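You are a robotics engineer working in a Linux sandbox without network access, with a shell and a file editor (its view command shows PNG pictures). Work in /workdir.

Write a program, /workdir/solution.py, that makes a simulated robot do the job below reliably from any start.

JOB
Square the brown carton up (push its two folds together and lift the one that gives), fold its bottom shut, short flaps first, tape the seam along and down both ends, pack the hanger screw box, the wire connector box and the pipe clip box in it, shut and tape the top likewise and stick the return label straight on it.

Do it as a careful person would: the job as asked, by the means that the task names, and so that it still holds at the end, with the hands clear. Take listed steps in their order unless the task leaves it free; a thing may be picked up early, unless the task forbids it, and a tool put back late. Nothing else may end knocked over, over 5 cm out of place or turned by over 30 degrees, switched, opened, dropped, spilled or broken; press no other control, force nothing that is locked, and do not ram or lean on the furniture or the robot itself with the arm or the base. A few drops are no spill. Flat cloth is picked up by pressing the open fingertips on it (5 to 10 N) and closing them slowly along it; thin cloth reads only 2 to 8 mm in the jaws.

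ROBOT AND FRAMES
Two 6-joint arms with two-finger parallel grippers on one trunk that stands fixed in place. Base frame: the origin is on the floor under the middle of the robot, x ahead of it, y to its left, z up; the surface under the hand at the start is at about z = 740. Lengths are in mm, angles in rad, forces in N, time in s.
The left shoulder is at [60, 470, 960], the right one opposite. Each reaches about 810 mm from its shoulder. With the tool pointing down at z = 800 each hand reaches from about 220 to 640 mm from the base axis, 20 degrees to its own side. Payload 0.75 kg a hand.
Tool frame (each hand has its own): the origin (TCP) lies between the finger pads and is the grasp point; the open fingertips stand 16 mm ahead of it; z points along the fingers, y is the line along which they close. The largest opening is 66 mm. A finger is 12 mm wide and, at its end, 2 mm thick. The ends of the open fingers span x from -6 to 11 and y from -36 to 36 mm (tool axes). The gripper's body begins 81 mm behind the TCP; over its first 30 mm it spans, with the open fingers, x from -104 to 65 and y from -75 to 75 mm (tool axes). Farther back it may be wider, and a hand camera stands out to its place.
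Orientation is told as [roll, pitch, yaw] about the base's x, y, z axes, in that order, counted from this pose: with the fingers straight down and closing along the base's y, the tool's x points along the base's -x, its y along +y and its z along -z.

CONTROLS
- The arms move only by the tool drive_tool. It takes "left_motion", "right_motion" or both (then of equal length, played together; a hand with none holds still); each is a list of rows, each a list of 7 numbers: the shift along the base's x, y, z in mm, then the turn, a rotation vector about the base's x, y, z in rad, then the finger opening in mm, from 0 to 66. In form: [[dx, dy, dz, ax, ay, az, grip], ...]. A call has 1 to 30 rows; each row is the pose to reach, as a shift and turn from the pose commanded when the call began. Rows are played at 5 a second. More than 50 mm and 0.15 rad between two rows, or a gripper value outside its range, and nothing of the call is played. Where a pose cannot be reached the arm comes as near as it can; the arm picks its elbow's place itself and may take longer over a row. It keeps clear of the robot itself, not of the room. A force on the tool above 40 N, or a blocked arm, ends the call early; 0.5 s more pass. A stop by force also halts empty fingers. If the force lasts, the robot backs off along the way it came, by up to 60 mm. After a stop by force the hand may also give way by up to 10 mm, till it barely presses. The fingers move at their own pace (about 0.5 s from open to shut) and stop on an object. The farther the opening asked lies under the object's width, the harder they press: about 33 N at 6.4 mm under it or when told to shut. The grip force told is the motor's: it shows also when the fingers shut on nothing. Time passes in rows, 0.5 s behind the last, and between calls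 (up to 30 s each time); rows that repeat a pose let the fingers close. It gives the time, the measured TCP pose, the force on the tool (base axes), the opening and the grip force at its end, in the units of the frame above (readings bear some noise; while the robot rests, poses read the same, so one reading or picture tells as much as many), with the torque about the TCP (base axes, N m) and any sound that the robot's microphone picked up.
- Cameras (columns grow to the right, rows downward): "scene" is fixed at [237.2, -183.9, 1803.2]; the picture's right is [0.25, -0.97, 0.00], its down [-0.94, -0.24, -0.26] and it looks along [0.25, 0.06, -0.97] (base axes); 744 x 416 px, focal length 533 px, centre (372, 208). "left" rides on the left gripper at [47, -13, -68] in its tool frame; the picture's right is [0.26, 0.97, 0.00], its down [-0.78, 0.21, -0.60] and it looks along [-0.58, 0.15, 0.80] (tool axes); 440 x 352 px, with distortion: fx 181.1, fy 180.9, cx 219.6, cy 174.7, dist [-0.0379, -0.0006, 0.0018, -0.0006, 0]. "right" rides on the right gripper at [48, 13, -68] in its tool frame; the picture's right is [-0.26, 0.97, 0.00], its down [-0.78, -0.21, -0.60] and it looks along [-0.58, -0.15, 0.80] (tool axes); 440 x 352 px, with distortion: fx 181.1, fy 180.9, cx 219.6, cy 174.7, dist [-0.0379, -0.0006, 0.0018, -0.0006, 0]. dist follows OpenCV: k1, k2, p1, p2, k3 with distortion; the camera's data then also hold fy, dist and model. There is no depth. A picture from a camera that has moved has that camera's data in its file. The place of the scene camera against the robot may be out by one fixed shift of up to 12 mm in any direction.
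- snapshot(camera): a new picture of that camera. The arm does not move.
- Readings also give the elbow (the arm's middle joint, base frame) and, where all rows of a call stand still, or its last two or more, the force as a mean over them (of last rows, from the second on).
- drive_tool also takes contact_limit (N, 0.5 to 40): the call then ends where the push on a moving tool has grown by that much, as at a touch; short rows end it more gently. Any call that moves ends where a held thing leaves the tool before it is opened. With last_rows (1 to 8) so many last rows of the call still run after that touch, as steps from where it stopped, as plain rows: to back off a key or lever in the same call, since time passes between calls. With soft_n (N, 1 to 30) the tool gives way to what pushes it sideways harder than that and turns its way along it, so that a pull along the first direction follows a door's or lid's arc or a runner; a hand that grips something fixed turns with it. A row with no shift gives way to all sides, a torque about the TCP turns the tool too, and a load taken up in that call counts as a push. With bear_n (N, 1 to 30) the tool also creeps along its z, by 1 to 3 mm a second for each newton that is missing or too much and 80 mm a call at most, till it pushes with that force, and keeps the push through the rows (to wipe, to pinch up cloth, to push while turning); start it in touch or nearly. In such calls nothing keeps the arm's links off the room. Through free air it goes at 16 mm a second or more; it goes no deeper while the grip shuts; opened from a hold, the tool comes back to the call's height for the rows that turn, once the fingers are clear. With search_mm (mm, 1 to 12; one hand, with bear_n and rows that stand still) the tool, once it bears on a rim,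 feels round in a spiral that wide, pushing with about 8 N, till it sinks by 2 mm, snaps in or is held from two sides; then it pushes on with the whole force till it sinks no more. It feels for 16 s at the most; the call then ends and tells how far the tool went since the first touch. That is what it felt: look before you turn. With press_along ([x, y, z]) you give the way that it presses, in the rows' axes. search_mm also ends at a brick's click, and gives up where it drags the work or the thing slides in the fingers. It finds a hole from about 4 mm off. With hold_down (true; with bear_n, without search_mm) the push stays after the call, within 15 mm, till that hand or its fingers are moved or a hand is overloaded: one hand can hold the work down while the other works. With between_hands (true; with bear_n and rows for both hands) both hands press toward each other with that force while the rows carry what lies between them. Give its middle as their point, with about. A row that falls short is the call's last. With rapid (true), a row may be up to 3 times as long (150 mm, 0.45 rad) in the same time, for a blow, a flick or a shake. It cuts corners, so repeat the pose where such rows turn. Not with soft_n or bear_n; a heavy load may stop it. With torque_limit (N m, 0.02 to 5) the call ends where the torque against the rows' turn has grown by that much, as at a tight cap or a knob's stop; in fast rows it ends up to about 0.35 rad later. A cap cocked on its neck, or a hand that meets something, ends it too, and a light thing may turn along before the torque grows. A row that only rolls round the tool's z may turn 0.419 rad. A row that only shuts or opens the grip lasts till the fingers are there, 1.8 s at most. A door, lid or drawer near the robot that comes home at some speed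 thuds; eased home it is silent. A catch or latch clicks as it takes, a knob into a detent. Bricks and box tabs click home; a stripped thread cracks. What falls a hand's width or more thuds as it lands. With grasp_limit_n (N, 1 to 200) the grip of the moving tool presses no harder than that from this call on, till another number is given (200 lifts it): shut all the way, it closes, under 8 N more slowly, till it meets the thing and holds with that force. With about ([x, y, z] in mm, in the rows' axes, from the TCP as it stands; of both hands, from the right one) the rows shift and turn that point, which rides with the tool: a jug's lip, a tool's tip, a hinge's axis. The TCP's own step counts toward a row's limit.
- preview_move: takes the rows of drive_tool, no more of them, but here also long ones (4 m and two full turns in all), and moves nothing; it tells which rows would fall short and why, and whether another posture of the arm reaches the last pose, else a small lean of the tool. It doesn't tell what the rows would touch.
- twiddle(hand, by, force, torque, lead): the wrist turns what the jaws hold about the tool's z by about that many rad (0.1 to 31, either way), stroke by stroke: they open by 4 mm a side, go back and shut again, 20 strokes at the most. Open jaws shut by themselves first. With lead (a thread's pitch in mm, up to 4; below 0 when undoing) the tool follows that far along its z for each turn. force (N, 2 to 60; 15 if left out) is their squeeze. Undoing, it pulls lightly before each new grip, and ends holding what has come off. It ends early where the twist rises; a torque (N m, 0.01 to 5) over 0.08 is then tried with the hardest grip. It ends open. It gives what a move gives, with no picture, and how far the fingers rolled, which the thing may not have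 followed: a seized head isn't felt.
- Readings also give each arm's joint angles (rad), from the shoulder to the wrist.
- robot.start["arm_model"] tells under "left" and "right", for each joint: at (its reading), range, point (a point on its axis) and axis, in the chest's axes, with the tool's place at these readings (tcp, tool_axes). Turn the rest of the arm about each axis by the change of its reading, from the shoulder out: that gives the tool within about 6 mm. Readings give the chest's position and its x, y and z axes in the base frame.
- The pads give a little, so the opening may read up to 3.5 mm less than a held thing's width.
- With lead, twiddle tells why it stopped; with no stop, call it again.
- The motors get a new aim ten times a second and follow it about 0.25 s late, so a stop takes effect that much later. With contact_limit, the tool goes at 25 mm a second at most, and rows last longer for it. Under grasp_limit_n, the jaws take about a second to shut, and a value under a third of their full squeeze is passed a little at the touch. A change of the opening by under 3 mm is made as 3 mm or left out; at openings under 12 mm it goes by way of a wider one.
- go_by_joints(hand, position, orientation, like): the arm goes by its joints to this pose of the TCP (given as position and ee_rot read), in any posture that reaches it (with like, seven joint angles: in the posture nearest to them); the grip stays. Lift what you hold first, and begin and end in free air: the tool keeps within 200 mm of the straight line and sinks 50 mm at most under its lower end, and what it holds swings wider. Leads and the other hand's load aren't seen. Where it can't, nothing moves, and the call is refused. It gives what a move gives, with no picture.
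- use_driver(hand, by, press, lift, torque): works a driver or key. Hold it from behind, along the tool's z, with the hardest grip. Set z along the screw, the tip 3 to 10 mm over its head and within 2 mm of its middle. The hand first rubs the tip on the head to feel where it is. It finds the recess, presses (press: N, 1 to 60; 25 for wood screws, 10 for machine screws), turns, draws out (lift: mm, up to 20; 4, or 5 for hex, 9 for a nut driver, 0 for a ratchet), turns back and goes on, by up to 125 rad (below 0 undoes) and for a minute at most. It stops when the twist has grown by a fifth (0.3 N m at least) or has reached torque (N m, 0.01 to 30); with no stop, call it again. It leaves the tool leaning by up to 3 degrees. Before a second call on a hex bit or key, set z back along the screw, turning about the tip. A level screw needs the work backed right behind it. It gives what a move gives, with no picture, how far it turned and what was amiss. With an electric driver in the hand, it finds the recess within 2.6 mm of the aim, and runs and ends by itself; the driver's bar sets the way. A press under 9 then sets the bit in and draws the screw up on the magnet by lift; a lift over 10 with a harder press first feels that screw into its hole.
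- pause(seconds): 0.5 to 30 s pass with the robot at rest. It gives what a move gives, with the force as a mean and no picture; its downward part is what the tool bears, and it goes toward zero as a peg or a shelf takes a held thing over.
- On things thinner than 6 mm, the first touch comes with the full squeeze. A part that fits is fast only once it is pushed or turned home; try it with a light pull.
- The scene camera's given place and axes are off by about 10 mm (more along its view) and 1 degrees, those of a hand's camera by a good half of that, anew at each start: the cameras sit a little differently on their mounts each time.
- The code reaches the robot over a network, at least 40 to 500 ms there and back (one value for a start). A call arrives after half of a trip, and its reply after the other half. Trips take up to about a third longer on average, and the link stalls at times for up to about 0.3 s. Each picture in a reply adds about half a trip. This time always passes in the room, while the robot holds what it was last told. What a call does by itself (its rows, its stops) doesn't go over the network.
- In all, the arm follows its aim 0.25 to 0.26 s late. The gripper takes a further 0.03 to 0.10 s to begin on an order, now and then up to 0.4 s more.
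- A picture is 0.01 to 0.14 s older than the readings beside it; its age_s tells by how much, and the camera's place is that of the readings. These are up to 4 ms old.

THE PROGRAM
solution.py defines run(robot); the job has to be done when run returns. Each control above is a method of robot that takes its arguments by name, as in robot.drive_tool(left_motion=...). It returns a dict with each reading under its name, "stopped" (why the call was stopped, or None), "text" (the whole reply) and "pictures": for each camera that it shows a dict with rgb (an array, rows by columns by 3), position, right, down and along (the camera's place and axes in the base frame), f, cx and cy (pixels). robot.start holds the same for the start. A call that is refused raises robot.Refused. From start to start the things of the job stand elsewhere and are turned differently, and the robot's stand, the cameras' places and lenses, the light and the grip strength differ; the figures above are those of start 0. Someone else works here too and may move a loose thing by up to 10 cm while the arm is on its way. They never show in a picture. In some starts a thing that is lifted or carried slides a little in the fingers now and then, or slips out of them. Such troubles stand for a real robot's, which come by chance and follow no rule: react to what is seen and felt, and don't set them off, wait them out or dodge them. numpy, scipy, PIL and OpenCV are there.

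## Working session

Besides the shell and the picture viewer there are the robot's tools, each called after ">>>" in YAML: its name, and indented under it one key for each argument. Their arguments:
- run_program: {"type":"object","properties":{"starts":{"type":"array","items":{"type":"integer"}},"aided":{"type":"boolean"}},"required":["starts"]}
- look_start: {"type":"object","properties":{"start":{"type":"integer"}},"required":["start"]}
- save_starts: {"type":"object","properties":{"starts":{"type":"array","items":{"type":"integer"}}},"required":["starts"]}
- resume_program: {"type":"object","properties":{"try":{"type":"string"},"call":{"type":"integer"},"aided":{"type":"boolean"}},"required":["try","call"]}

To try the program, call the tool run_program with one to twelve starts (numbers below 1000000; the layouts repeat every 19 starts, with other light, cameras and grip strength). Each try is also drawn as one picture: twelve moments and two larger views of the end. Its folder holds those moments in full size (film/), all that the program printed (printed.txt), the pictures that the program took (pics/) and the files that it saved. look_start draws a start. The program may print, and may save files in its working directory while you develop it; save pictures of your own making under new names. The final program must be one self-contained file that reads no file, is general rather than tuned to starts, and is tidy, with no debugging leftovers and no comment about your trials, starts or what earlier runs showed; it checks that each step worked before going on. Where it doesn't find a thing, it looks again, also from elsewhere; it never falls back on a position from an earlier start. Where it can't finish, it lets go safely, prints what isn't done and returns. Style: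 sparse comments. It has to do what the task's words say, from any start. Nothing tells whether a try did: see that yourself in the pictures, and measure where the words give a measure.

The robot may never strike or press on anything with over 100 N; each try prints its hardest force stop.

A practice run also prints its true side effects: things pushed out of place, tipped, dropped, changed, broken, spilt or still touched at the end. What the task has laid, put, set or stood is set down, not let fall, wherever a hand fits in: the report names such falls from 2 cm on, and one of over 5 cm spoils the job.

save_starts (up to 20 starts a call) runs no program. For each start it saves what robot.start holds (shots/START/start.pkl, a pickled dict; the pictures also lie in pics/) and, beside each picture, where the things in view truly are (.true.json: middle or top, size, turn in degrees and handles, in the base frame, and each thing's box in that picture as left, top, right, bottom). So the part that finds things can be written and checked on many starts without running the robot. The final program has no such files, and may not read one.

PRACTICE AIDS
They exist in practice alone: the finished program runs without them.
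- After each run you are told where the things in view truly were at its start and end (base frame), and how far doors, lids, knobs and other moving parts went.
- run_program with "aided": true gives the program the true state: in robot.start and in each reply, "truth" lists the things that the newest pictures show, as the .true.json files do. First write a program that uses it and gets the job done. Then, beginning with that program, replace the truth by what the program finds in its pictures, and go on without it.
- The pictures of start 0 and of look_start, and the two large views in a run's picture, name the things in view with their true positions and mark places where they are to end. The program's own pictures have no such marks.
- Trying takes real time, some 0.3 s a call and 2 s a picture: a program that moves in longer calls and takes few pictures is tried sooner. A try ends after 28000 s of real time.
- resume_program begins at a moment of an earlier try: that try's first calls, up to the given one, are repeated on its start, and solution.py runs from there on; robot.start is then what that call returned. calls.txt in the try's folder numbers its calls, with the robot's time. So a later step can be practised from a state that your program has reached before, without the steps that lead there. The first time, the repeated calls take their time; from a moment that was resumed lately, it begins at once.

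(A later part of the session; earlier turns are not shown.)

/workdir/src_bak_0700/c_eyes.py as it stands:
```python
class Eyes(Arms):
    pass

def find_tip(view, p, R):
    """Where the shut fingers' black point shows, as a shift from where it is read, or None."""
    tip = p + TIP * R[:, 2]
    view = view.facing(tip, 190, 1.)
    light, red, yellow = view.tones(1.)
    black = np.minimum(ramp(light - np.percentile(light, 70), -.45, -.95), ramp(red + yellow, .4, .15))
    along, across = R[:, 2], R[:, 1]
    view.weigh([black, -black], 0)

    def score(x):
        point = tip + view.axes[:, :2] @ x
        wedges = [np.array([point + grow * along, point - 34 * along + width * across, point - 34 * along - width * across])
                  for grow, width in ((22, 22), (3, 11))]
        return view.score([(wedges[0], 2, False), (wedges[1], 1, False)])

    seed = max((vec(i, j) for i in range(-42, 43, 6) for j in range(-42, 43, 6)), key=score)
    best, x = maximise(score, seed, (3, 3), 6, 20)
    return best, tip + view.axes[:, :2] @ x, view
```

```bash
cd /workdir && sed -n 1,420p src/d_steps.py
```

```text
# ---------------------------------------------------------------- the job

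LEAN, LEVER = {'left': 11, 'right': 25}, {'left': 199, 'right': 241}
GRIP_DEPTH = 6
PACKING = {'wire connector box': dict(e=-55, slide=0, on=0, tilt=13, ahead=-22),
           'pipe clip box': dict(e=8, slide=34, on=0, tilt=8, ahead=0),
           'hanger screw box': dict(e=-45, slide=0, on=40, tilt=13, ahead=-13)}


class Job(Eyes):
    def __init__(self, robot):
        super().__init__(robot)
        self.load, self.gun_place, self.gun_lost, self.label_taken = {}, None, False, False
        self.tolerated = self.tapings = 0

    def withdraw(self, **ways):
        """Take hands off the work and out of the picture."""
        self.sync(*ways)
        self.go({h: within_reach(h, self.cmd[h][0] + by, self.cmd[h][1]) for h, by in ways.items()}, step=25)
        self.home(*ways)

    def persist(self, step, *args):
        """Every step begins with a look, so after a mishap the hands let go and it is done again."""
        for attempt in range(6):
            try:
                if attempt:
                    self.release()
                step(*args)
                return True
            except Exception as trouble:
                print(f'Trouble: {trouble}.')
                log('' if isinstance(trouble, Failed) else __import__('traceback').format_exc()[-700:])
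        return False

    def give_up(self):
        """Let go of everything; what cannot be put back in its place is set down where it is."""
        if not self.persist(self.release):
            for hand in self.load:
                self.press(hand, 8, tries=8)
                self.grip(hand, 66)
                self.shift(hand, 100 * Z)

    def holds(self, hand):
        return self.jaws[hand] == 0 and self.opening(hand) > 12

    def check_load(self):
        for hand, thing in self.load.items():
            if not self.holds(hand):
                raise Failed(f'the {thing} slipped from the fingers')

    def release(self):
        """Take the hands off the work, and set down what they carry."""
        self.sync(*HANDS)
        self.load = {h: thing for h, thing in self.load.items() if self.holds(h)}
        empty = [h for h in HANDS if h not in self.load]
        for h in empty:
            if self.jaws[h] + 1.5 < self.opening(h):
                self.grip(h, min(66, self.opening(h) + 25))
        for h in self.load:
            self.lift(h, 130)
        if empty:
            self.withdraw(**{h: max(0, 1010 - self.tip(h)[2]) * Z - 25 * level(self.pose(h)[1][:, 2], 0) for h in empty})
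        for h, thing in list(self.load.items()):
            if thing in BOXES:
                self.put_box(h, thing, self.free_spot(thing, lambda box: self.parking(box) + norm(box.c - SHOULDER[h]) * (h == 'right')))
            else:
                self.put_gun_back()
            self.home(h)

    def obstacles(self, *but):
        return [self.feeder, self.gun] + [box for name, box in self.boxes.items() if name not in but]

    # ---- boxes

    def box_grasp(self, hand, name, packing=False, box=None):
        """The most upright reachable grasp across a box that keeps clear of the other things, or the one for packing."""
        box, others, best = box or self.boxes[name], self.obstacles(name), None
        tilts, leans, ahead = (0, 10, -10, 20, -20, 30, -30, 38, -38), (0, 6, -6, 12, -12), 0
        if packing:
            tilts, leans, ahead = [PACKING[name]['tilt']], [0], PACKING[name]['ahead']
        if packing or self.carton.c[2] == ON_BOTTOM:
            k = self.places['top']
            others.append(Thing(k.at(0, 15), k.az, (LENGTH + 8 + packing, WIDTH + 38 + packing, 190)))
        for half, tilt, lean in itertools.product((0, 180), tilts, leans):
            p = level(box.c + ahead * heading(box.az + half), TABLE + box.size[2] - GRIP_DEPTH)
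            R = aim(box.az + half, tilt) @ turn(X, lean)
            if reaches(hand, p, R) and reaches(hand, p + 70 * Z, R):
                gap = hand_gap(p, R, others)
                cost = (abs(tilt) + 3 * abs(lean) + 4 * abs(joints(hand, p, R)[5]) + 8 * max(0, 4 - gap)
                        + max(0, stretch(hand, p, R) - 560))
                if (best is None or cost < best[0]) and gap > (0 if packing else -2):
                    best = cost, (p, R)

    def pick_box(self, hand, name, packing=0):
        """Lift a box; gives the height of the tool over its underside, or None if this hand cannot take it."""
        for _ in range(5):
            self.jaws[hand] = 66
            grasp = self.box_grasp(hand, name, packing)
            if grasp is None:
                return None
            p, R = grasp
            self.travel({hand: [within_reach(hand, p + 170 * Z, R, 575), (p - 72 * R[:, 2], R)]})
            if not self.see_box(hand, name):
                continue
            grasp = self.box_grasp(hand, name, packing)
            if grasp is None or norm(grasp[0] - p) > 25 or norm(rotvec(grasp[1] @ R.T)) > .5:
                self.shift(hand, 100 * Z)
                continue
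            p, R = grasp
            self.go({hand: (p + 28 * Z + self.cmd[hand][0] - self.pose(hand)[0], R)}, step=20)
            self.settle({hand: (p + 28 * Z, R)}, 1.5)
            if self.shift(hand, -28 * Z, step=10, contact_limit=18):
                self.settle({hand: (p, R)}, 4, 1)
                self.grip(hand, 0, 20, 5)
                height = self.pose(hand)[0][2] - TABLE
                if self.opening(hand) > BOXES[name][1] - 9 and self.lift(hand, 80) and self.holds(hand):
                    self.load[hand] = name
                    return height
                if self.holds(hand):
                    self.go({hand: (p, R)}, step=10)
                self.grip(hand, 66)
            self.lift(hand, 100)
        raise Failed(f'the {name} could not be picked up')

    def put_box(self, hand, name, place):
        size = BOXES[name]
        R = self.cmd[hand][1]
        turns = [turn(Z, wrap(place.az - self.boxes[name].az + half)) @ R for half in (0, 180)]
        p = level(place.c, TABLE + size[2] - GRIP_DEPTH)
        R = min(turns, key=lambda R: 9 * (not reaches(hand, p, R)) + abs(joints(hand, p, R)[5]) + max(0, stretch(hand, p, R) - 555) / 10)
        self.travel({hand: [within_reach(hand, level(self.cmd[hand][0], TABLE + 190), self.cmd[hand][1], 562),
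                            within_reach(hand, p + 150 * Z, R, 570)]})
        self.go({hand: [within_reach(hand, p + up * Z, R, 590) for up in (90, 20)]}, step=25)
        self.settle({hand: (p + 14 * Z, R)}, 4, 1)
        self.shift(hand, (p[2] - 2 - self.pose(hand)[0][2]) * Z, step=7)
        self.check_load()
        self.grip(hand, 66)
        del self.load[hand]
        self.shift(hand, 60 * Z)
        self.lift(hand, 60)
        self.boxes[name] = Thing(level(place.c, TABLE), place.az, size)

    def free_spot(self, name, cost, awkward=lambda box: 0):
        """The cheapest place for a box with room for the fingers round it."""
        edge, left_edge = self.edges
        spots = [Thing((x, y, TABLE), az, BOXES[name]) for x in np.arange(max(edge, 230) + 40, 640, 15)
                 for y in np.arange(left_edge - 42, -150, -15) for az in (0, 90)]
        best = None
        for score, box in sorted(((cost(box), box) for box in spots), key=lambda pair: pair[0]):
            if best and score > best[0]:
                break
            rim = box.outline()
            if rim[:, 0].min() > edge + 12 and rim[:, 1].max() < left_edge - 12:
                fingers = np.array([box.at(e, f) for e in (-25, 25) for f in (-48, 48)])
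                score += 4 * max(0, 20 - min(t.distance(np.r_[rim, fingers]).min() for t in self.obstacles(name))) ** 2
                if best is None or score < best[0]:
                    score += awkward(box)
                if best is None or score < best[0]:
                    best = score, box
        return best[1]

    def work_gap(self, box):
        points = outlines([box])
        return min(zone_gaps(k.c[None], k.az, STAGES[stage]['free'], points)[0] for stage, k in self.places.items())

    def parking(self, box):
        lane = zone_gaps(self.places['top'].c[None], self.places['top'].az, [(0, 330, -70, 70, 0)], outlines([box]))[0]
        far = max(0, norm(box.c[:2] - SHOULDER['left'][:2]) - 550)
        return max(0, 45 - self.work_gap(box)) ** 2 + .3 * norm(box.c[:2] - (470, 330)) + .2 * box.az + np.clip(20 - lane, 0, 60) + 2 * far

    def footprint(self):
        k = self.carton
        return Thing(k.at(-83), k.az, (408, 274, 9)) if k.c[2] < ON_BOTTOM else Thing(k.c, k.az, (LENGTH + 8, WIDTH + 8, 190))

    def shove(self, name):
        """Drag a hemmed-in box by its top to where the fingers fit round it."""
        box, others = self.boxes[name], self.obstacles(name) + [self.footprint()]
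        least = min(8, min(t.distance(box.outline()).min() for t in others) - 1)
        ways = sorted(itertools.product(range(30, 160, 20), range(0, 360, 15)), key=lambda way: way[0] * (1 + abs(sin(way[1]))))
        for (distance, az), hand in itertools.product(ways, HANDS):
            way = distance * heading(box.az + az)
            places = [Thing(box.c + t * way, box.az, box.size) for t in (.3, .6, .8, 1)]
            rim = np.concatenate([place.outline() for place in places])
            if min(t.distance(rim).min() for t in others) < least or not self.on_table(places[-1].c - (60, -70, 0)):
                continue
            poses = [tip_at(box.at(z=box.size[2]), aim(box.az + side, tilt)) for tilt in (0, 15, 30, -15) for side in (90, -90)]
            poses = [(p, R) for p, R in poses if all(reaches(hand, q, R, 580) and hand_gap(q, R, others) > 3 for q in (p, p + way))]
            if poses and all(self.box_grasp(hand, name, box=place) for place in places[2:]):
                break
        else:
            raise Failed(f'the {name} is hemmed in')
        p, R = poses[0]
        self.jaws[hand] = 44
        self.travel({hand: (p + 130 * Z, R)})
        self.land(hand, p + 12 * Z, R)
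        self.press(hand, 4)
        for _ in range(2):
            self.shift(hand, level(p + way - self.pose(hand)[0], 0), step=12, bear_n=6, press_along=[0, 0, -1])
        self.withdraw(**{hand: 110 * Z})
        self.see_boxes(name)

    def park(self, name):
        """Stand a box where the left hand can pack it from, to the left of all work on the carton."""
        def handover(box):
            return max(norm(box.c[:2] - SHOULDER[h][:2]) for h in HANDS) + .2 * (90 - box.az) + 9 * max(0, gap - carton.distance(box.outline()).min())

        def awkward(box):
            grasp = self.box_grasp('left', name, 50, box)
            return .5 * max(0, stretch('left', *grasp) - 560) ** 2 if grasp else 600

        carton = self.footprint()
        gap = 20 + carton.size[2] / 2.5
        if not any(self.box_grasp(h, name) for h in HANDS):
            self.shove(name)
        if not self.pick_box('left', name):
            self.home('left')
            if not self.pick_box('right', name):
                raise Failed(f'the {name} is out of reach')
            self.put_box('right', name, self.free_spot(name, handover))
            self.home('right')
            if not self.pick_box('left', name):
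                raise Failed(f'the {name} is out of reach')
        self.put_box('left', name, self.free_spot(name, self.parking, awkward))

    def clear_table(self):
        self.survey()
        self.places = {stage: plan_place(STAGES[stage], [self.feeder, self.gun], self.edges, self.carton)[1] for stage in STAGES}
        for name in sorted(BOXES, key=lambda name: -self.boxes[name].c[1]):
            if self.work_gap(self.boxes[name]) < 30 or not self.box_grasp('left', name, 40):
                self.park(name)
        self.home('left')

    # ---- squaring

    def drag_flat(self, k, goal):
        """Slide the flat carton to where both hands reach its folds; it takes two hands to turn it."""
        swing, spots = goal.az - k.az, {'left': 95, 'right': -175}

        def on(h, k, t):
            az = azimuth((k.at(spots[h]) if t is None else middle[h]) - SHOULDER[h])
            return tip_at(level(k.at(spots[h], 5), TABLE + 12), aim(az + (t or 0) * swing, 35 if h == 'left' else 12))

        if abs(swing) < 5 or not all(reaches(h, *on(h, place, None), 585) for h in spots for place in (k, goal)):
            swing, spots, goal = 0, {'right': -10}, Thing(goal.c, k.az)
        middle = {h: (k.at(e) + goal.at(e)) / 2 for h, e in spots.items()}
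        self.jaws.update(dict.fromkeys(spots, 66))
        first = {h: on(h, k, -.5) for h in spots}
        self.travel({h: [(p + 130 * Z, R), (p + 15 * Z, R)] for h, (p, R) in first.items()})
        self.expect_lying(k, 25)
        for h in spots:
            self.press(h, 5)
        way, off = level(goal.c - k.c, 0), {h: self.pose(h)[0] - first[h][0] for h in spots}
        bend = Thing(k.c + (X * way[0] if way[0] < 0 else Y * way[1]), k.az + swing / 2)
        ways = {h: [(p + off[h], R) for p, R in (on(h, bend, 0), on(h, goal, .5))] for h in spots}
        self.go(ways, step=20, swing=.06, bear_n=10, press_along=[0, 0, -1])
        self.go({h: (self.cmd[h][0] + level(ways[h][-1][0] - self.pose(h)[0], 0), self.cmd[h][1]) for h in spots},
                step=15, bear_n=8, press_along=[0, 0, -1])
        self.carton = Thing(level(goal.c, k.c[2]), goal.az)
        log('DRAG', list(spots), I(goal.c), goal.az)
        self.withdraw(**dict.fromkeys(spots, 120 * Z))

    def expect_lying(self, k, tolerance):
        if norm(self.see_lying(False).c - k.c) > tolerance:
            raise Failed('the carton was moved')

    def lift_fold(self, k, angle):
        """Push the folds together and lift the right one until the walls stand upright."""
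        flat = angle < 20
        self.jaws.update(left=0, right=66)
        hinge = level(k.at(-LENGTH / 2 + 25 * (not flat)), TABLE + 4)
        goals = {'left': tip_at(level(k.at(LENGTH / 2 + 22), TABLE), aim(k.az + 180, 45, -90)),
                 'right': tip_at(level(k.at(-LENGTH / 2 - WIDTH - 22), TABLE), aim(k.az, 42)) if flat
                 else self.on_wall(hinge, angle, WIDTH + 8)}
        self.travel({h: [(p + 150 * Z, R), (p + 30 * Z, R)] for h, (p, R) in goals.items()})
        self.settle({h: (p + 15 * Z, R) for h, (p, R) in goals.items()}, 4)
        self.expect_lying(k, 12)
        self.press('left', 6)
        if flat:
            self.press('right', 3)
            self.shift('right', 60 * k.e + 5 * Z, step=6, bear_n=1, press_along=[0, 0, -1])
            self.press('right', 10, k.e, tries=7)
            for _ in range(3):
                self.shift('right', 20 * Z, step=10, bear_n=10, press_along=list(k.e))
            tip = self.tip('right')
            angle = np.degrees(np.arcsin(np.clip((tip[2] - TABLE - 4) / (WIDTH + 6), 0, 1)))
            hinge = level(tip + (WIDTH + 6) * cos(angle) * k.e, TABLE + 4)
        else:
            self.press('right', 5, cos(angle) * k.e - sin(angle) * Z)
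        for a in np.linspace(angle, 91, 6)[1:]:
            radius = norm(k.local(self.tip('right'))[::2] - k.local(hinge)[::2])
            if radius < 135:
                raise Failed('the fold did not rise')
            self.go({'right': self.on_wall(hinge, a, np.clip(radius, 155, 180))}, step=12, bear_n=7,
                    press_along=list(cos(a) * k.e - sin(a) * Z))
        self.press('right', 14, tries=2, hold_down=True)
        return hinge - 25 * (not flat) * k.e

    def on_wall(self, hinge, angle, radius):
        k = self.carton
        return tip_at(hinge + radius * (sin(angle) * Z - cos(angle) * k.e), aim(k.az, np.interp(angle, (20, 90), (42, 20))))

    def overbend(self, hinge):
        """Lean the walls past upright by their top, as the creases spring back."""
        k = self.carton

        def top(a):
            return tip_at(hinge + 125 * k.e + (WIDTH + 5) * (sin(a) * Z - cos(a) * k.e), aim(k.az + 180, 25))

        p, R = top(91)
        self.sync('left')
        self.shift('left', 70 * k.e + 80 * Z)
        self.jaws['left'] = 66
        self.travel({'left': [(p + 190 * k.e + 30 * Z, R), (p + 45 * Z, R)]})
        self.land('left', p + 12 * Z, R)
        self.press('left', 14, hold_down=True)
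        self.wall_angle = 92
        self.sync('right')
        self.shift('right', 60 * Z - 70 * k.e, step=20)
        self.sync('left')
        last = 91
        for a, force in (104, 18), (116, 14), (126, 10), (134, 9), (118, 3), (102, 1):
            self.shift('left', (top(a)[0] - top(last)[0]) * (1 if a > last else (.5, .5, 1)), step=10, bear_n=force, press_along=[0, 0, -1])
            if a == 134:
                self.press('left', 12, tries=2)
                self.wait(1)
            last = a
        self.withdraw(left=100 * Z - 25 * k.e, right=40 * Z)

    def square(self):
        for attempt in range(7):
            k = self.see_lying()
            if self.wall_angle > 74:
                return
            goal = plan_place(STAGES['square'], self.obstacles(), self.edges, k)[1]
            if attempt < 4 and self.wall_angle < 20 and (norm(level(goal.c - k.c, 0)) > 22 or abs(goal.az - k.az) > 7):
                self.drag_flat(k, goal)
            else:
                self.overbend(self.lift_fold(k, self.wall_angle))
        raise Failed('the carton would not square up')

    # ---- carrying

    def carry(self, hold, goal, roll, place):
        """Take the carton between the fingertips at hold, roll it about its length and stand it at place."""
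        top = max(hold.c[2], goal.c[2]) + 85
        middle = level((hold.c + goal.c) / 2 - 15 * X, top)
        over = [(level(hold.c, top), hold.az, 0)]
        over += [(middle, (hold.az + goal.az) / 2, t) for t in np.linspace(0, 1, 2 + int(roll // 45))]
        down = [(level(goal.c, top), goal.az, 1), (goal.c + 32 * Z, goal.az, 1), (goal.c + 18 * Z, goal.az, 1)]

        def grasp(h, base, c, az, t, gap=0):
            tilt = np.interp(c[2] if roll else hold.c[2], (811, 823, 845), (72, 76, 90))
            R = aim(az + 90 + 90 * SIDE[h], tilt, base - SIDE[h] * roll * t)
            return tip_at(c + SIDE[h] * (LENGTH / 2 + CARD + gap) * heading(az), R)

        def strain(h, base):
            poses = [grasp(h, base, *s) for s in [(hold.c, hold.az, 0)] + over * (roll > 0) + [(goal.c, goal.az, 1)]]
            q = np.array([joints(h, *pose)[5] for pose in poses])
            poses += [grasp(h, base, k.c, k.az, t, 45) for t, k in enumerate((hold, goal))]
            gap = min(hand_gap(*pose, self.obstacles() + [TOP]) for pose in poses)
            return abs(q).max() + abs(np.diff(q)).max() + .1 * max(0, 35 - gap)

        def span():
            return norm(self.tip('left') - self.tip('right'))

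        def squeeze(ways, force=10, **options):
            done = self.go(ways, bear_n=force, between_hands=True, **options)
            if span() < LENGTH - 25:
                raise Failed('the carton slipped from the hands')
            return done

        def follow(stations, step):
            for _ in range(3):
                ways = {h: [grasp(h, base[h], *station) for station in stations] for h in HANDS}
                if squeeze(ways, step=step):
                    return
                stations = stations[np.argmin([row_count(self.cmd['left'], pose, 5, .03) for pose in ways['left']]):]

        # Until it is taped the carton shears between two points, so open fingers lie along its walls; they also steer it best.
        loose = roll < 180
        bases = [b for b in range(0, 360, 15) if not loose or abs(sin(b - roll)) < .55] if roll else [0]
        base = {h: min(bases, key=lambda b: strain(h, b)) for h in HANDS}
        log('base', base)
        self.jaws.update(left=60 * loose, right=60 * loose)
        first = {h: grasp(h, base[h], hold.c - 5 * Z * (not loose), hold.az, 0, 24 + 6 * loose) for h in HANDS}
        self.travel({h: [grasp(h, base[h], hold.c + 150 * Z, hold.az, 0, 60), grasp(h, base[h], hold.c + 30 * Z, hold.az, 0, 35)]
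                     for h in HANDS})
        self.go(first, step=15)
        self.settle(first, 5)
        self.go({h: (self.cmd[h][0] - SIDE[h] * 20 * hold.e, self.cmd[h][1]) for h in HANDS}, step=6)
        for _ in range(4):
            before = span()
            squeeze(dict(self.cmd), rest=7)
            if before - span() < 2:
                break
        log('span', span(), [hold.local(self.tip(h)) for h in HANDS])
        for h in HANDS:
            self.cmd[h] = grasp(h, base[h], hold.c, hold.az, 0)[0], self.cmd[h][1]
        if roll:
            follow([(hold.c + 25 * Z, hold.az, 0)], 5)
            follow(over, 18)
            self.flaps = dict.fromkeys(FLAPS, 0)
        self.carton = place
        follow(down if roll else [(goal.c + 8 * Z, goal.az, 1)], 18 if roll else 12)
        along = -np.mean([goal.local(self.tip(h))[0] for h in HANDS])
        drop = np.mean([self.tip(h)[2] for h in HANDS]) - goal.c[2] + 6
        squeeze({h: [(self.cmd[h][0] + along * goal.e - t * drop * Z, self.cmd[h][1]) for t in (.3, 1)] for h in HANDS}, 8, step=6)
        for _ in range(2):
            k = self.see_standing()
            if norm(k.c - place.c) < 10 and abs(k.az - place.az) < 4:
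                break
            squeeze({h: (self.cmd[h][0] + place.at(SIDE[h] * LENGTH / 2) - k.at(SIDE[h] * LENGTH / 2), self.cmd[h][1])
                     for h in HANDS}, 8, step=5)
        squeeze(dict(self.cmd), 3, rest=3)
        # The lag of each arm is let out first, or the hand that leaves last would push the carton on.
        rest = {h: (level(self.pose(h)[0], self.cmd[h][0][2]), self.cmd[h][1]) for h in HANDS}
        self.go({h: [(p, R), (p + SIDE[h] * 50 * goal.e, R)] for h, (p, R) in rest.items()}, step=10)
        self.withdraw(**{h: SIDE[h] * 20 * goal.e + 160 * Z for h in HANDS})
```

```bash
cd /workdir && cat src/b_world.py; cat src/c_eyes.py; cat src/e_run.py
```

```text
# ---------------------------------------------------------------- the things

LENGTH, WIDTH, WALL, FLAP, CARD = 240., 170., 94., 85., 4.
ON_FLAPS, ON_BOTTOM = TABLE + 135, TABLE + 53
BOXES = {'hanger screw box': (105, 55, 40), 'wire connector box': (85, 52, 40), 'pipe clip box': (80, 50, 36)}
FEEDER, LABEL, GUN = (145, 118, 75), (114, 76), (330, 125, 65)
FLAPS = ('left', 'right', 'front', 'back')
FAR_LIMIT, ROBOT_FRONT = 690., 200.
LABEL_HEIGHT, LABEL_PLACE, DROOP, TOP_FACE = TABLE + 75, -41., 31, 54.
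# Balls (x, y, z, radius) that wrap the open hand, in its tool frame.
HAND_BALLS = np.array([(0, s * y, z, r) for s in (1, -1) for y, z, r in ((36, 12, 5), (42, -12, 12), (48, -50, 22), (55, -97, 22))]
                      + [(45, 0, -85, 22), (-80, 0, -102, 26), (0, 0, -140, 35), (0, 0, -200, 40)], float)


class Thing:
    """Something on the table: e points along it, f across it."""

    def __init__(self, c, az, size=None):
        self.c, self.az, self.size = vec(*c), az, size
        c, s = math.cos(math.radians(az)), math.sin(math.radians(az))
        self.axes = np.array([[c, s, 0], [s, -c, 0], [0, 0, 1]])
        self.e, self.f = self.axes[:2]

    def at(self, e=0., f=0., z=0.):
        return self.c + e * self.e + f * self.f + z * Z

    def local(self, p):
        return (p - self.c) @ self.axes.T

    def outline(self):
        return np.array([self.at(i * self.size[0] / 2, j * self.size[1] / 2) for i in np.linspace(-1, 1, 9)
                         for j in np.linspace(-1, 1, 5)])

    def distance(self, p):
        d = self.local(p)
        over = np.stack([abs(d[..., 0]) - self.size[0] / 2, abs(d[..., 1]) - self.size[1] / 2,
                         p[..., 2] - TABLE - self.size[2]], -1)
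        return np.linalg.norm(np.maximum(over, 0), axis=-1)


TOP = Thing((0, 0, TABLE), 0, (4000, 4000, 0))


def hand_gap(p, R, things):
    balls = p + HAND_BALLS[:, :3] @ R.T
    return min([(t.distance(balls) - HAND_BALLS[:, 3]).min() for t in things], default=99)


def flap_point(k, flap, radius, angle, along=0., off=5.):
    """On the outer face of an upper flap of the standing carton; angle 90 is shut."""
    out, half, hinge, side = {'left': (k.e, LENGTH / 2 + 1, 47, k.f), 'right': (-k.e, LENGTH / 2 + 1, 47, k.f),
                              'front': (-k.f, WIDTH / 2 + 1, 51.5, k.e), 'back': (k.f, WIDTH / 2 + 1, 51.5, k.e)}[flap]
    return (k.c + half * out + hinge * Z + along * side + radius * (cos(angle) * Z - sin(angle) * out)
            + off * (cos(angle) * out + sin(angle) * Z))


# What each stage needs round the carton: rectangles (e0, e1, f0, f1) that must be free above a height,
# places (e, f, z) that each wrist must reach, and the least distance of its middle from the table's edge.
FOOT = (-130, 130, -90, 90, 0)
STAGES = {
    'square': dict(free=[(-290, 160, -138, 138, 0), (0, 195, -138, 138, 50), (0, 235, -25, 25, 0),
                         (170, 260, -110, 110, 50), (-430, 0, -60, 60, 0)],
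                   left=[(295, 0, 895), (370, 0, 830)], right=[(-70, 0, 1060), (-190, 0, 1110), (-450, 0, 900)],
                   margin=62, wish=None),
    'bottom': dict(free=[FOOT, (-290, 290, -30, 30, 45)],
                   left=[(218, 83, 1150), (221, -115, 1170), (150, 0, 1110)],
                   right=[(-91, -87, 1180), (-87, 46, 1150), (-497, -164, 930), (-340, 0, 875)],
                   margin=108, wish=(395, -60, 90)),
    'top': dict(free=[FOOT, (-400, 340, -45, 35, 45)],
                left=[(210, 100, 1040), (221, -115, 1090), (24, 0, 975), (0, -24, 1020), (90, 0, 1160)],
                right=[(-91, -87, 1100), (-87, 46, 1070), (-497, -164, 850), (-340, 0, 815)],
                margin=105, wish=(395, 0, 90)),
}


def zone_gaps(centres, az, zones, points):
    """Least distance of points (x, y, top) from the zones, for each carton place."""
    d = points[None, :, :2] - centres[:, None, :2]
    e, f = d @ heading(az)[:2], d @ heading(az - 90)[:2]
    gaps = [np.where(points[:, 2] > TABLE + z, np.maximum(np.maximum(e0 - e, e - e1), np.maximum(f0 - f, f - f1)), 99).min(1)
            for e0, e1, f0, f1, z in zones]
    return np.min(gaps, 0)


def outlines(things):
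    return np.array([level(p, TABLE + t.size[2]) for t in things for p in t.outline()])


def place_costs(need, things, edges, now, centres, az, lane=None):
    """How awkward each place of the carton is for a stage; with a lane to keep free, it is slid there."""
    (edge, left_edge), points = edges, outlines(things)
    wish = need['wish'] or (*now.c[:2], 90)
    cost = (.0005 if lane else .004) * np.sum((centres[:, :2] - wish[:2]) ** 2, 1) + (.05 if lane else .3) * (az - wish[2]) ** 2
    gap = zone_gaps(centres, az, need['free'], points)
    if lane:
        gap = np.minimum(gap, zone_gaps(centres, az, [FOOT], outlines([lane])) + 15)
        for t in .3, .6:
            gap = np.minimum(gap, zone_gaps(now.c + t * (centres - now.c), now.az + t * (az - now.az), [FOOT], points) + 10)
    cost += .25 * np.maximum(0, 40 - gap) ** 2 + 12 * np.maximum(0, 15 - gap) ** 2
    for h in HANDS:
        for e, f, z in need[h]:
            wrist = centres + e * heading(az) + f * heading(az - 90) + z * Z
            cost += np.maximum(0, np.linalg.norm(wrist - SHOULDER[h], axis=1) - 565) ** 2
            cost += (z < 920) * np.maximum(0, ROBOT_FRONT + 100 + f / 2 - wrist[:, 0]) ** 2
    skew = 120 * abs(cos(az))
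    cost += .6 * np.maximum(0, edge + need['margin'] + skew - centres[:, 0]) ** 2
    cost += np.maximum(0, ROBOT_FRONT + 150 + skew / 2 - centres[:, 0]) ** 2
    cost += np.maximum(0, centres[:, 0] + 150 + skew - FAR_LIMIT) ** 2
    return cost + .5 * np.maximum(0, centres[:, 1] + (135 if lane else 265) - left_edge) ** 2


def plan_place(need, things, edges, now, lane=None):
    """The least cost and its place."""
    centres = np.array([(x, y, 0.) for x in np.arange(330, 560, 5) for y in np.arange(-380, 300 if lane else 120, 10)])
    turns = range(70, 111, 10) if lane else range(80, 111, 5) if need['wish'] else range(75, 126, 5)
    costs = np.array([place_costs(need, things, edges, now, centres, az, lane) for az in turns])
    i, j = np.unravel_index(costs.argmin(), costs.shape)
    return costs[i, j], Thing(centres[j], turns[i])


def label_grip(label, skew, roll, back=0):
    return tip_at(label.at(-40) - back * heading(label.az + skew), aim(label.az + skew, 72, roll))


def plan_label(label, things, edges, now):
    """Which hand takes the label, how, and where the carton must stand to let it."""
    plans = []
    for hand, skew, roll in itertools.product(HANDS, (0, 15, -15, 30, -30), (90, -90)):
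        s, other = SIDE[hand], HANDS[hand == 'left']
        poses = [label_grip(label, skew, roll, back) for back in (0, 45)]
        if all(reaches(hand, *pose) for pose in poses):
            p, R = poses[1]
            lane = Thing(p - 105 * R[:, 2] - 20 * R[:, 0], label.az + skew, (200, 170, 100))
            need = {'free': [FOOT, (-330, 330, -45, 35, 45)], 'margin': 92, 'wish': (*now.c[:2], now.az),
                    hand: [(s * (39 + 205 * cos(skew)), LABEL_PLACE - s * 205 * sin(skew), 940), (s * 350, 0, 880)],
                    other: [(-s * 110, LABEL_PLACE, 1005), (-s * 350, 0, 880)]}
            cost, place = plan_place(need, things, edges, now, lane)
            plans.append((cost + .15 * skew ** 2 + max(0, stretch(hand, *poses[0]) - 565) ** 2, hand, skew, roll, place))
    if not plans:
        raise Failed('the label is out of reach')
    return min(plans, key=lambda plan: plan[0])
# ---------------------------------------------------------------- looking

# Fingertip places of both hands, then azimuth, tilt and roll, for the pictures that calibrate the cameras.
LOOKS = (((340, 60, 1030), (340, -640, 1025), 0, 12, 0), ((450, 250, 870), (450, -400, 870), 20, 10, 0),
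         ((400, 110, 900), (400, -200, 900), 90, 0, 0), ((400, 90, 880), (400, -190, 880), 90, 45, 0),
         ((330, 0, 1000), (330, -200, 1000), 90, 60, 180))


class Eyes(Arms):
    """Finds the things and keeps track of them."""

    def __init__(self, robot):
        super().__init__(robot)
        self.camera = None
        self.boxes, self.flaps, self.wall_angle = {}, dict.fromkeys(FLAPS, 0), 2

    def view(self, camera):
        view = View.of(self.call('snapshot', camera=camera)['pictures'][camera])
        if self.camera is None:
            return view
        if camera == 'scene':
            return view.moved(self.camera[:3], self.camera[3:])
        return view.carried(self.reading(camera), self.pose(camera), self.errors[camera][6:])

    def calibrate(self):
        self.jaws.update(left=66, right=66)
        self.home()
        scene, shots = self.view('scene'), {h: [(self.view(h), self.reading(h))] for h in HANDS}
        for *tips, az, tilt, roll in LOOKS:
            self.travel({h: tip_at(vec(*tip), aim(-SIDE[h] * az, tilt, SIDE[h] * roll)) for h, tip in zip(HANDS, tips)})
            for h in HANDS:
                shots[h].append((self.view(h), self.reading(h)))
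        self.home()
        x, y, az, _ = find_flat(scene, scene.blank())[1]
        points, flat = ground(), Thing(Thing((x, y, TABLE), az).at(-83), az, (408, 274, 9))
        points[..., 2] += 9 * (flat.distance(points) == 0)
        self.camera, self.errors = calibrate(scene, shots, points)
        self.cmd = {h: self.as_true(h, self.cmd[h]) for h in HANDS}

    def survey(self):
        if self.camera is None:
            self.calibrate()
        scene = self.view('scene')
        self.edges = find_edges(scene)
        fit, (x, y, az, _) = find_flat(scene, scene.blank())
        if fit < LEAST_FIT:
            raise Failed('the carton is not to be seen')
        self.carton, self.empty = Thing((x, y, TABLE + CARD), az), scene.blank()
        self.remember(scene, lying_faces(scene, x, y, az, 2), True)
        self.see_label()
        self.see_boxes(*BOXES)
        self.see_gun()
        self.home()

    def remember(self, scene, faces, first=False):
        """Keep a picture of the table without the carton; later, only lit wood is added to it."""
        old, new = self.empty.tones(1.), scene.tones(1.)
        better = bare_wood(new) & (~bare_wood(old) | (new[0] > old[0] + .06))
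        take = (cv2.dilate(scene.paint(faces), disc(5)) == 0) & (better | first)
        self.empty.rgb[take] = scene.rgb[take]

    def on_table(self, p):
        return (p[..., 0] > self.edges[0] - 15) & (p[..., 0] < FAR_LIMIT) & (p[..., 1] < self.edges[1] + 20)

    def look_down(self, spot):
        """A picture of a spot on the table from the nearer hand, which then leaves again."""
        hand, tilt = HANDS[int(spot[1] < -60)], np.interp(spot[0], (380, 620), (0, 25))
        self.jaws[hand] = 66
        self.travel({hand: (level(spot - (20 + 5 * tilt) * X, 1040), aim(0, tilt))})
        view = self.view(hand)
        self.home(hand)
        return view

    def see_label(self):
        for spot in None, (570, 40), (570, -100):
            self.label = find_label(self.look_down(vec(*spot, TABLE)) if spot else self.view('scene'), self.on_table)
            if self.label:
                self.feeder = Thing(level(self.label.at(14), TABLE), self.label.az, FEEDER)
                return self.label
        raise Failed('the label is not to be seen')

    def box_in(self, view, name, centre, span, others):
        return find_box(view, name, centre, span,
                        lambda p: self.on_table(p) & np.all([t.distance(p) > 12 for t in (self.feeder, *others)], 0))

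    def see_boxes(self, *names):
        """Look over the whole table; where glare washes a colour out, a hand looks again from close by."""
        found, view, tried = dict.fromkeys(names, (0, None)), self.view('scene'), []
        sweep = [vec(x, y, TABLE) for x in (320, 500) for y in (-130, 90, 310)]
        while view:
            for name in sorted(names, key=TINTS.get):
                others = [box for other, (share, box) in found.items() if other != name and share > SURE_BOX]
                others += [box for other, box in self.boxes.items() if other not in names]
                if found[name][0] <= SURE_BOX:
                    found[name] = max(found[name], self.box_in(view, name, vec(450, 80, TABLE), 860, others), key=lambda fit: fit[0])
            unsure = [box.c for share, box in found.values() if share <= SURE_BOX and box]
            spots = [p for p in unsure + sweep if all(norm(p - q) > 70 for q in tried)]
            tried += spots[:1]
            view = spots and min(share for share, _ in found.values()) <= SURE_BOX and self.look_down(spots[0])
        for name, (share, box) in found.items():
            if share < LEAST_BOX:
                raise Failed(f'the {name} is not to be seen')
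            self.boxes[name] = box

    def see_box(self, hand, name):
        others = [box for other, box in self.boxes.items() if other != name]
        share, box = self.box_in(self.view(hand), name, self.boxes[name].c, 400, others)
        there = share > (LEAST_BOX if norm(box.c - self.boxes[name].c) < 20 else SURE_BOX)
        if there:
            self.boxes[name] = box
        else:
            self.shift(hand, 100 * Z)
            self.home(hand)
            self.see_boxes(*self.boxes)
        return there

    def see_gun(self):
        self.jaws['right'] = 66
        for y in -640, -500, -780:
            self.travel({'right': (vec(340, y, 1040), aim(0, 12))})
            gun = find_gun(self.view('right'))
            if gun:
                self.gun = gun
                return gun
        raise Failed('the tape gun is not to be seen')

    def see_held_gun(self, hand, *cameras):
        held = fit_hanging([self.view(camera) for camera in cameras], hand, self.pose(hand), self.held)
        if held is not None:
            self.held = held
        origin, axes = hanging_gun(hand, (0 * Z, np.eye(3)), *self.held)
        self.nose = origin + axes @ ROLLER_AT

    def see_lying(self, wide=True):
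        scene, k = self.view('scene'), self.carton
        fit, x = fit_lying(scene, self.empty, vec(*k.c[:2], k.az, self.wall_angle), wide)
        if fit < LEAST_FIT * (1 if wide else .3):
            raise Failed('the carton is not where it lay')
        self.carton, self.wall_angle = Thing((x[0], x[1], TABLE + CARD), x[2]), max(x[3], 0)
        if wide:
            self.remember(scene, lying_faces(scene, *x))
        return self.carton

    def see_standing(self, *free):
        scene, k = self.view('scene'), self.carton
        fit, x = fit_standing(scene, self.empty, k.c[2], vec(*k.c[:2], k.az, 0, *self.flaps.values()), free)
        if fit < LEAST_FIT:
            raise Failed('the carton is not where it stood')
        self.carton = Thing((x[0], x[1], k.c[2]), x[2])
        self.flaps.update({flap: angle for flap, angle in zip(FLAPS, x[4:]) if flap in free})
        self.remember(scene, standing_faces(scene, k.c[2], *x))
        return self.carton

    def bare_halves(self):
        """The hands whose half of the seam, or whose end, lacks tape."""
        k, scene = self.see_standing(), self.view('scene')
        self.jaws.update(left=66, right=66)
        self.travel({h: (k.at(SIDE[h] * 215, 0, 105), aim(k.az + 90 + 90 * SIDE[h], 38)) for h in HANDS})
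        bare = [h for h in HANDS if not taped([scene, self.view(h)], k, SIDE[h])]
        self.home()
        return bare
def run(robot):
    job = Job(robot)
    steps = job.steps()
    for i, (_, *step) in enumerate(steps):
        if not job.persist(*step):
            job.give_up()
            print('Not done: ' + '; '.join(words for words, *_ in steps[i:]) + '.')
            return
    print('The carton is packed, taped and labelled.')
```

```bash
cd /workdir && sed -n 420,990p src/d_steps.py | cut -c1-220 | head -300
```

```text
    def place_for(self, height):
        place = plan_place(STAGES['bottom' if height == ON_FLAPS else 'top'], self.obstacles(), self.edges, self.carton)[1]
        return Thing(level(place.c, height), place.az)

    def stand_up(self):
        if self.carton.c[2] != ON_FLAPS:
            self.square()
            k, place = self.carton, self.place_for(ON_FLAPS)
            self.carry(Thing(k.at(-103 / np.tan(np.radians(self.wall_angle)), 0, 103), k.az), Thing(place.at(0, 18), place.az), 90, place)
        self.see_standing()

    def turn_over(self):
        if self.carton.c[2] != ON_BOTTOM:
            k, place = self.see_standing(), self.place_for(ON_BOTTOM)
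            self.carry(Thing(k.at(z=-18), k.az), Thing(place.at(z=18), place.az), 180, place)
        self.see_standing()

    def slide(self, place):
        k, up = self.carton, 30 * (self.carton.c[2] == ON_BOTTOM)
        place = Thing(level(place.c, k.c[2]), place.az)
        self.carry(Thing(k.at(z=up), k.az), Thing(place.at(z=up), place.az), 0, place)
        log('SLIDE from', I(k.c), round(k.az), 'to', I(place.c), place.az)
        return self.see_standing()

    def line_up(self, *free):
        """Look at the standing carton and slide it back if it has left its place."""
        def excess(k):
            scene = STAGES['bottom' if k.c[2] == ON_FLAPS else 'top'], self.obstacles(), self.edges, k
            return place_costs(*scene, level(k.c, 0)[None], k.az)[0] - plan_place(*scene)[0] + (k.az - place.az) ** 2

        k = self.see_standing(*free)
        place = self.place_for(k.c[2])
        log('excess', excess(k), I(place.c), place.az)
        if excess(k) > self.tolerated + 250:
            k = self.slide(place)
            self.tolerated = min(excess(k), 300)
        return k

    # ---- flaps

    def fold_short(self):
        """Fold both short flaps far in, as they spring back; one that lands on the boxes stays under the right hand."""
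        k, angles = self.carton, dict(self.flaps)
        packed = k.c[2] == ON_BOTTOM
        self.jaws.update(left=56, right=26 if packed else 56)

        def at(h, a):
            a = max(a, angles[h] - 25)
            if packed and h == 'right':
                return tip_at(flap_point(k, h, 56, min(a, 96), 42, 4), aim(k.az, 48))
            R = aim(k.az + 90 + 90 * SIDE[h], np.interp(a, (85, 160), (27, -3)), 180)
            return tip_at(flap_point(k, h, np.interp(a, (60, 135), (62, 48)), a, 8 * packed, 4), R)

        first = {h: at(h, -90) for h in HANDS}
        self.travel({h: (level(p + SIDE[h] * 45 * k.e, k.c[2] + 165), R) for h, (p, R) in first.items()})
        self.go(first)
        self.settle(first, 3)
        stations = [a for a in (-8, 0, 8, 16, 26, 38, 52, 68, 84, 102, 120, 138, 155, 168) if a > min(angles[h] for h in HANDS) - 20]
        self.track({h: [at(h, a) for a in stations] for h in HANDS}, step=6)
        if packed:
            self.sync('right')
            self.press('right', 18, hold_down=True)
        self.wait(1)
        done = HANDS[:1] if packed else HANDS
        self.go({h: [at(h, 130), at(h, 95), at(h, 70)] for h in done}, step=14)
        self.withdraw(**{h: 70 * Z + SIDE[h] * 50 * k.e for h in done})
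        self.flaps.update(left=95, right=95)
        self.see_standing(*done)
        if packed and self.tip('right')[2] > k.c[2] + 70:
            self.flaps['right'] = 55
        if min(self.flaps[h] for h in HANDS) < 82:
            raise Failed('a short flap stands up')

    def pinch_flap(self, flap):
        """Anchor the carton by a standing flap."""
        self.jaws['right'] = 66
        p, R = tip_at(flap_point(self.carton, flap, 62, self.flaps[flap], 10, 0), aim(self.carton.az, 28))
        self.travel({'right': (p + 70 * Z, R)})
        self.land('right', p, R)
        self.grip('right', 0)
        self.press('right', 8, tries=1, hold_down=True)

    def swing_flap(self, flap, along=68):
        """Push a long flap round its crease with the left fingertips and hold it down."""
        k, start = self.carton, self.flaps[flap]
        inward = k.f if flap == 'front' else -k.f
        R = aim(k.az + (180 if flap == 'front' else 192), 45)
        hinge = flap_point(k, flap, 0, 0, along, 0)

        def at(a):
            return hinge + np.interp(a, (10, 45, 90), (68, 61, 52)) * (sin(a) * inward + cos(a) * Z)

        self.jaws['left'] = 0
        p = tip_at(at(start - 25) if start > 0 else hinge + (FLAP * sin(start) - 29) * inward + 62 * cos(start) * Z, R)[0]
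        self.travel({'left': within_reach('left', level(p, hinge[2] + 135), R)})
        self.land('left', p, R)
        for a in [a for a in (-15, 0, 14, 28, 42, 56, 70) if a > start - 10]:
            lead = (self.cmd['left'][0] - self.pose('left')[0]) @ inward
            if lead > 48:
                raise Failed(f'the {flap} flap is stuck')
            slack = max(0, lead - np.interp(a, (42, 70), (45, 12)))
            self.shift('left', at(a) - self.tip('left') - slack * inward, step=6)
            log('    ', a, (self.tip('left') - hinge) @ np.stack([inward, Z], 1), lead)
        self.shift('left', at(86) + (68 - along) * k.e - self.tip('left'), step=8)
        self.press('left', 13, hold_down=True)
        log('    flap down', self.tip('left')[2] - hinge[2])
        if not -15 < self.tip('left')[2] - hinge[2] < 22:
            raise Failed(f'the {flap} flap would not go down')
        self.flaps[flap] = 90

    def hold_flap(self, flap):
        """The stiffer right arm holds the carton by a folded long flap."""
        k = self.carton
        self.jaws['right'] = 36
        p, R = tip_at(k.at(8, 46 if flap == 'back' else -46, 56), aim(k.az, 26, 0 if flap == 'back' else 180))
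        self.travel({'right': within_reach('right', p + (115 if flap == 'back' else 80) * Z, R)})
        self.land('right', p + 12 * Z, R)
        self.press('right', 14, hold_down=True)

    def straddle(self, side):
        """Spread the left fingers over the seam, which frees the right hand."""
        k = self.carton
        self.sync('left')
        self.jaws['left'] = 66
        self.shift('left', level(k.at(68, 8 * side) - self.tip('left'), 14), step=15, rest=3)
        for _ in range(3):
            across = k.local(self.tip('left'))[1]
            if abs(across) > 5:
                self.shift('left', -across * k.f, step=10)
        self.press('left', 10, hold_down=True)
        self.withdraw(right=100 * Z - 60 * k.e)

    def shut(self):
        """Fold all flaps, the short ones first; the left hand ends across the seam."""
        k = self.carton
        packed = k.c[2] == ON_BOTTOM
        first, last = ('front', 'back') if packed else ('back', 'front')
        if self.flaps[first] < 40:
            if packed or min(self.flaps[h] for h in HANDS) < 88:
                self.fold_short()
                self.mark('long')
            if not packed:
                self.pinch_flap(last)
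            self.swing_flap(first, -15 if packed else 68)
            self.sync('right')
            self.grip('right', 26 if packed else 66)
            self.shift('right', 65 * Z, step=20)
            self.see_standing()
            self.hold_flap(first)
            self.sync('left')
            self.shift('left', 130 * Z + 20 * k.e)
        else:
            self.hold_flap(first)
        self.swing_flap(last)
        self.straddle(-1 if packed else 1)
        self.see_standing('front', 'back')
        if min(self.flaps.values()) < 76:
            raise Failed('a long flap stands up')

    def seal(self):
        """Shut the upper flaps and tape them, or do what is missing of that."""
        if self.carton.c[2] == ON_BOTTOM and self.flaps['front'] < 40:
            self.flaps['right'] = min(self.flaps['right'], 55)
        self.line_up(*(FLAPS[2:] if min(self.flaps[h] for h in HANDS) > 82 else HANDS))
        bare = HANDS
        if min(self.flaps.values()) < 76:
            self.shut()
        else:
            bare = self.bare_halves()
            if 'right' in bare:
                self.hold_carton('left')
        if bare:
            self.mark('tape')
            self.tape(bare)
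            self.mark('check')
            self.tapings += 1
            if self.bare_halves():
                if self.tapings < 4:
                    raise Failed('some of the seam is bare')
                print('Some of the seam may still be bare.')
        self.tapings = 0

    # ---- packing

    def spread_flap(self):
        """Bend the far flap outward, so that it lets the hand in."""
        k = self.line_up('back')
        if self.flaps['back'] < -12:
            return
        self.jaws['left'] = 0
        self.pinch_flap('front')

        def at(a):
            return tip_at(flap_point(k, 'back', 54, a, 55, -5), aim(k.az + 180 + np.interp(a, (-60, 0), (22, 5)), 35))

        p, R = at(25)
        self.travel({'left': [(p + 80 * Z + 60 * k.e, R), (p + 60 * Z, R)]})
        self.land('left', p, R)
        self.track({'left': [at(a) for a in (5, -12, -28, -42, -52, -60)]}, step=7)
        self.wait(1)
        self.go({'left': [at(-35), (at(-35)[0] + 110 * Z + 60 * k.e, at(-35)[1])]}, step=20)
        self.sync('right')
        self.grip('right', 66)
        self.shift('right', 80 * Z, step=20)
        self.home()
        self.flaps['back'] = -18
        self.see_standing('back')
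        if self.flaps['back'] > -8:
            raise Failed('the far flap sprang back')

    def pack_box(self, name):
        plan = PACKING[name]
        self.places['top'] = self.line_up()
        height = self.pick_box('left', name, 10)
        if not height and Thing(self.carton.c, self.carton.az, (LENGTH, WIDTH, WALL)).distance(self.boxes[name].c) == 0:
            print(f'The {name} has slipped into the carton.')
            del self.boxes[name]
            return self.home('left')
        if not height:
            self.park(name)
            height = self.pick_box('left', name, 10)
        if not height:
            raise Failed(f'the {name} is awkward to take')
        self.lift('left', ON_BOTTOM + 230 - self.cmd['left'][0][2])
        self.check_load()
        k = self.see_standing()
        R = aim(k.az + 180, plan['tilt'])
        floor = TABLE + 2 * CARD + plan['on'] + height

        def at(e, f, z):
            return within_reach('left', level(k.at(e - plan['ahead'], f), z), R)

        e, top = plan['e'] + plan['slide'], ON_BOTTOM + 200
        self.travel({'left': [at(e / 2 + 110, 18, top + 30), at(e / 2, 18, top)]})
        stations = [(e / 2, 18, top - 100), (e / 2, 11, floor + 65), (e, 4, floor + 50), (e, 4, floor + 12)]
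        for station in stations + [(plan['e'], 4, floor + 10)] * (plan['slide'] > 0):
            self.shift('left', at(*station)[0] - self.pose('left')[0], step=20)
            self.check_load()
            log('   at', k.local(self.pose('left')[0]), k.local(at(*station)[0]))
        self.shift('left', (floor - 3 - self.pose('left')[0][2]) * Z, step=7)
        self.check_load()
        log('   set down', self.pose('left')[0][2] - floor)
        if self.pose('left')[0][2] > floor + 18:
            raise Failed(f'the {name} does not go down')
        self.grip('left', 66)
        del self.load['left']
        self.go({'left': [at(e / 2, 10, floor + 75), at(e / 2, 18, top)]}, step=22)
        del self.boxes[name]
        self.home('left')

    # ---- taping

    def hover_over_gun(self):
        """Bring the open fingers over the handle, which the hand's camera finds from close by."""
        for _ in range(3):
            gun = self.gun
            self.jaws['right'] = 56
            self.travel({'right': (gun.at(-100, 17, 160), aim(gun.az, 0))})
            self.gun = find_gun(self.view('right')) or self.see_gun()
            if norm(self.gun.c - gun.c) < 25 and abs(self.gun.az - gun.az) < 15:
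                return self.gun
        raise Failed('the tape gun keeps moving')

    def grip_gun(self, along):
        self.land('right', self.gun.at(along, 17, 42), aim(self.gun.az, 0))
        self.grip('right', 0)
        if not self.holds('right'):
            raise Failed('the fingers missed the tape gun')

    def take_gun(self):
        """Lift the gun by its handle and let it swing down under the fingertips."""
        left = self.gun
        gun = self.hover_over_gun()
        if not self.gun_place or (norm(gun.c - left.c) > 30 and not self.gun_lost):
            self.gun_place = gun
        self.grip_gun(-100)
        self.load['right'], self.gun_lost = 'tape gun', True
        p, R = gun.at(-100, 17, 42), aim(gun.az, 0)
        self.go({'right': [(p + a * gun.e + b * Z, R) for a, b in ((20, 100), (70, 200), (50, 320))]}, step=20)
        self.check_load()
        self.go({'right': within_reach('right', level(p + 30 * gun.e, TABLE + 360), aim(gun.az, LEAN['right'] + 3))})
        self.let_hang('right', LEVER['right'] - ROLLER_AT[0])

    def let_hang(self, hand, along, *cameras):
        """Ease the grip, so that the gun hangs about plumb, and see how it does."""
        self.check_load()
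        self.grip(hand, 0, 10, 8)
        self.grip(hand, 0, 200, 5)
        self.check_load()
        down = self.pose(hand)[1].T @ -Z
        self.held = vec(np.degrees(np.arctan2(down[0], down[2])), along, 0, 0)
        self.see_held_gun(hand, hand, 'scene', *cameras)

    def gun_pose(self, hand, place, slope):
        """Tool pose for a place (along, across, up) of the roller; along and the handle point to the hand's side."""
        k = self.carton
        lean = np.degrees(np.arctan2(self.nose[0], self.nose[2] - TIP))
        if hand == 'left' and slope > 25:
            lean = min(lean, 18)
```

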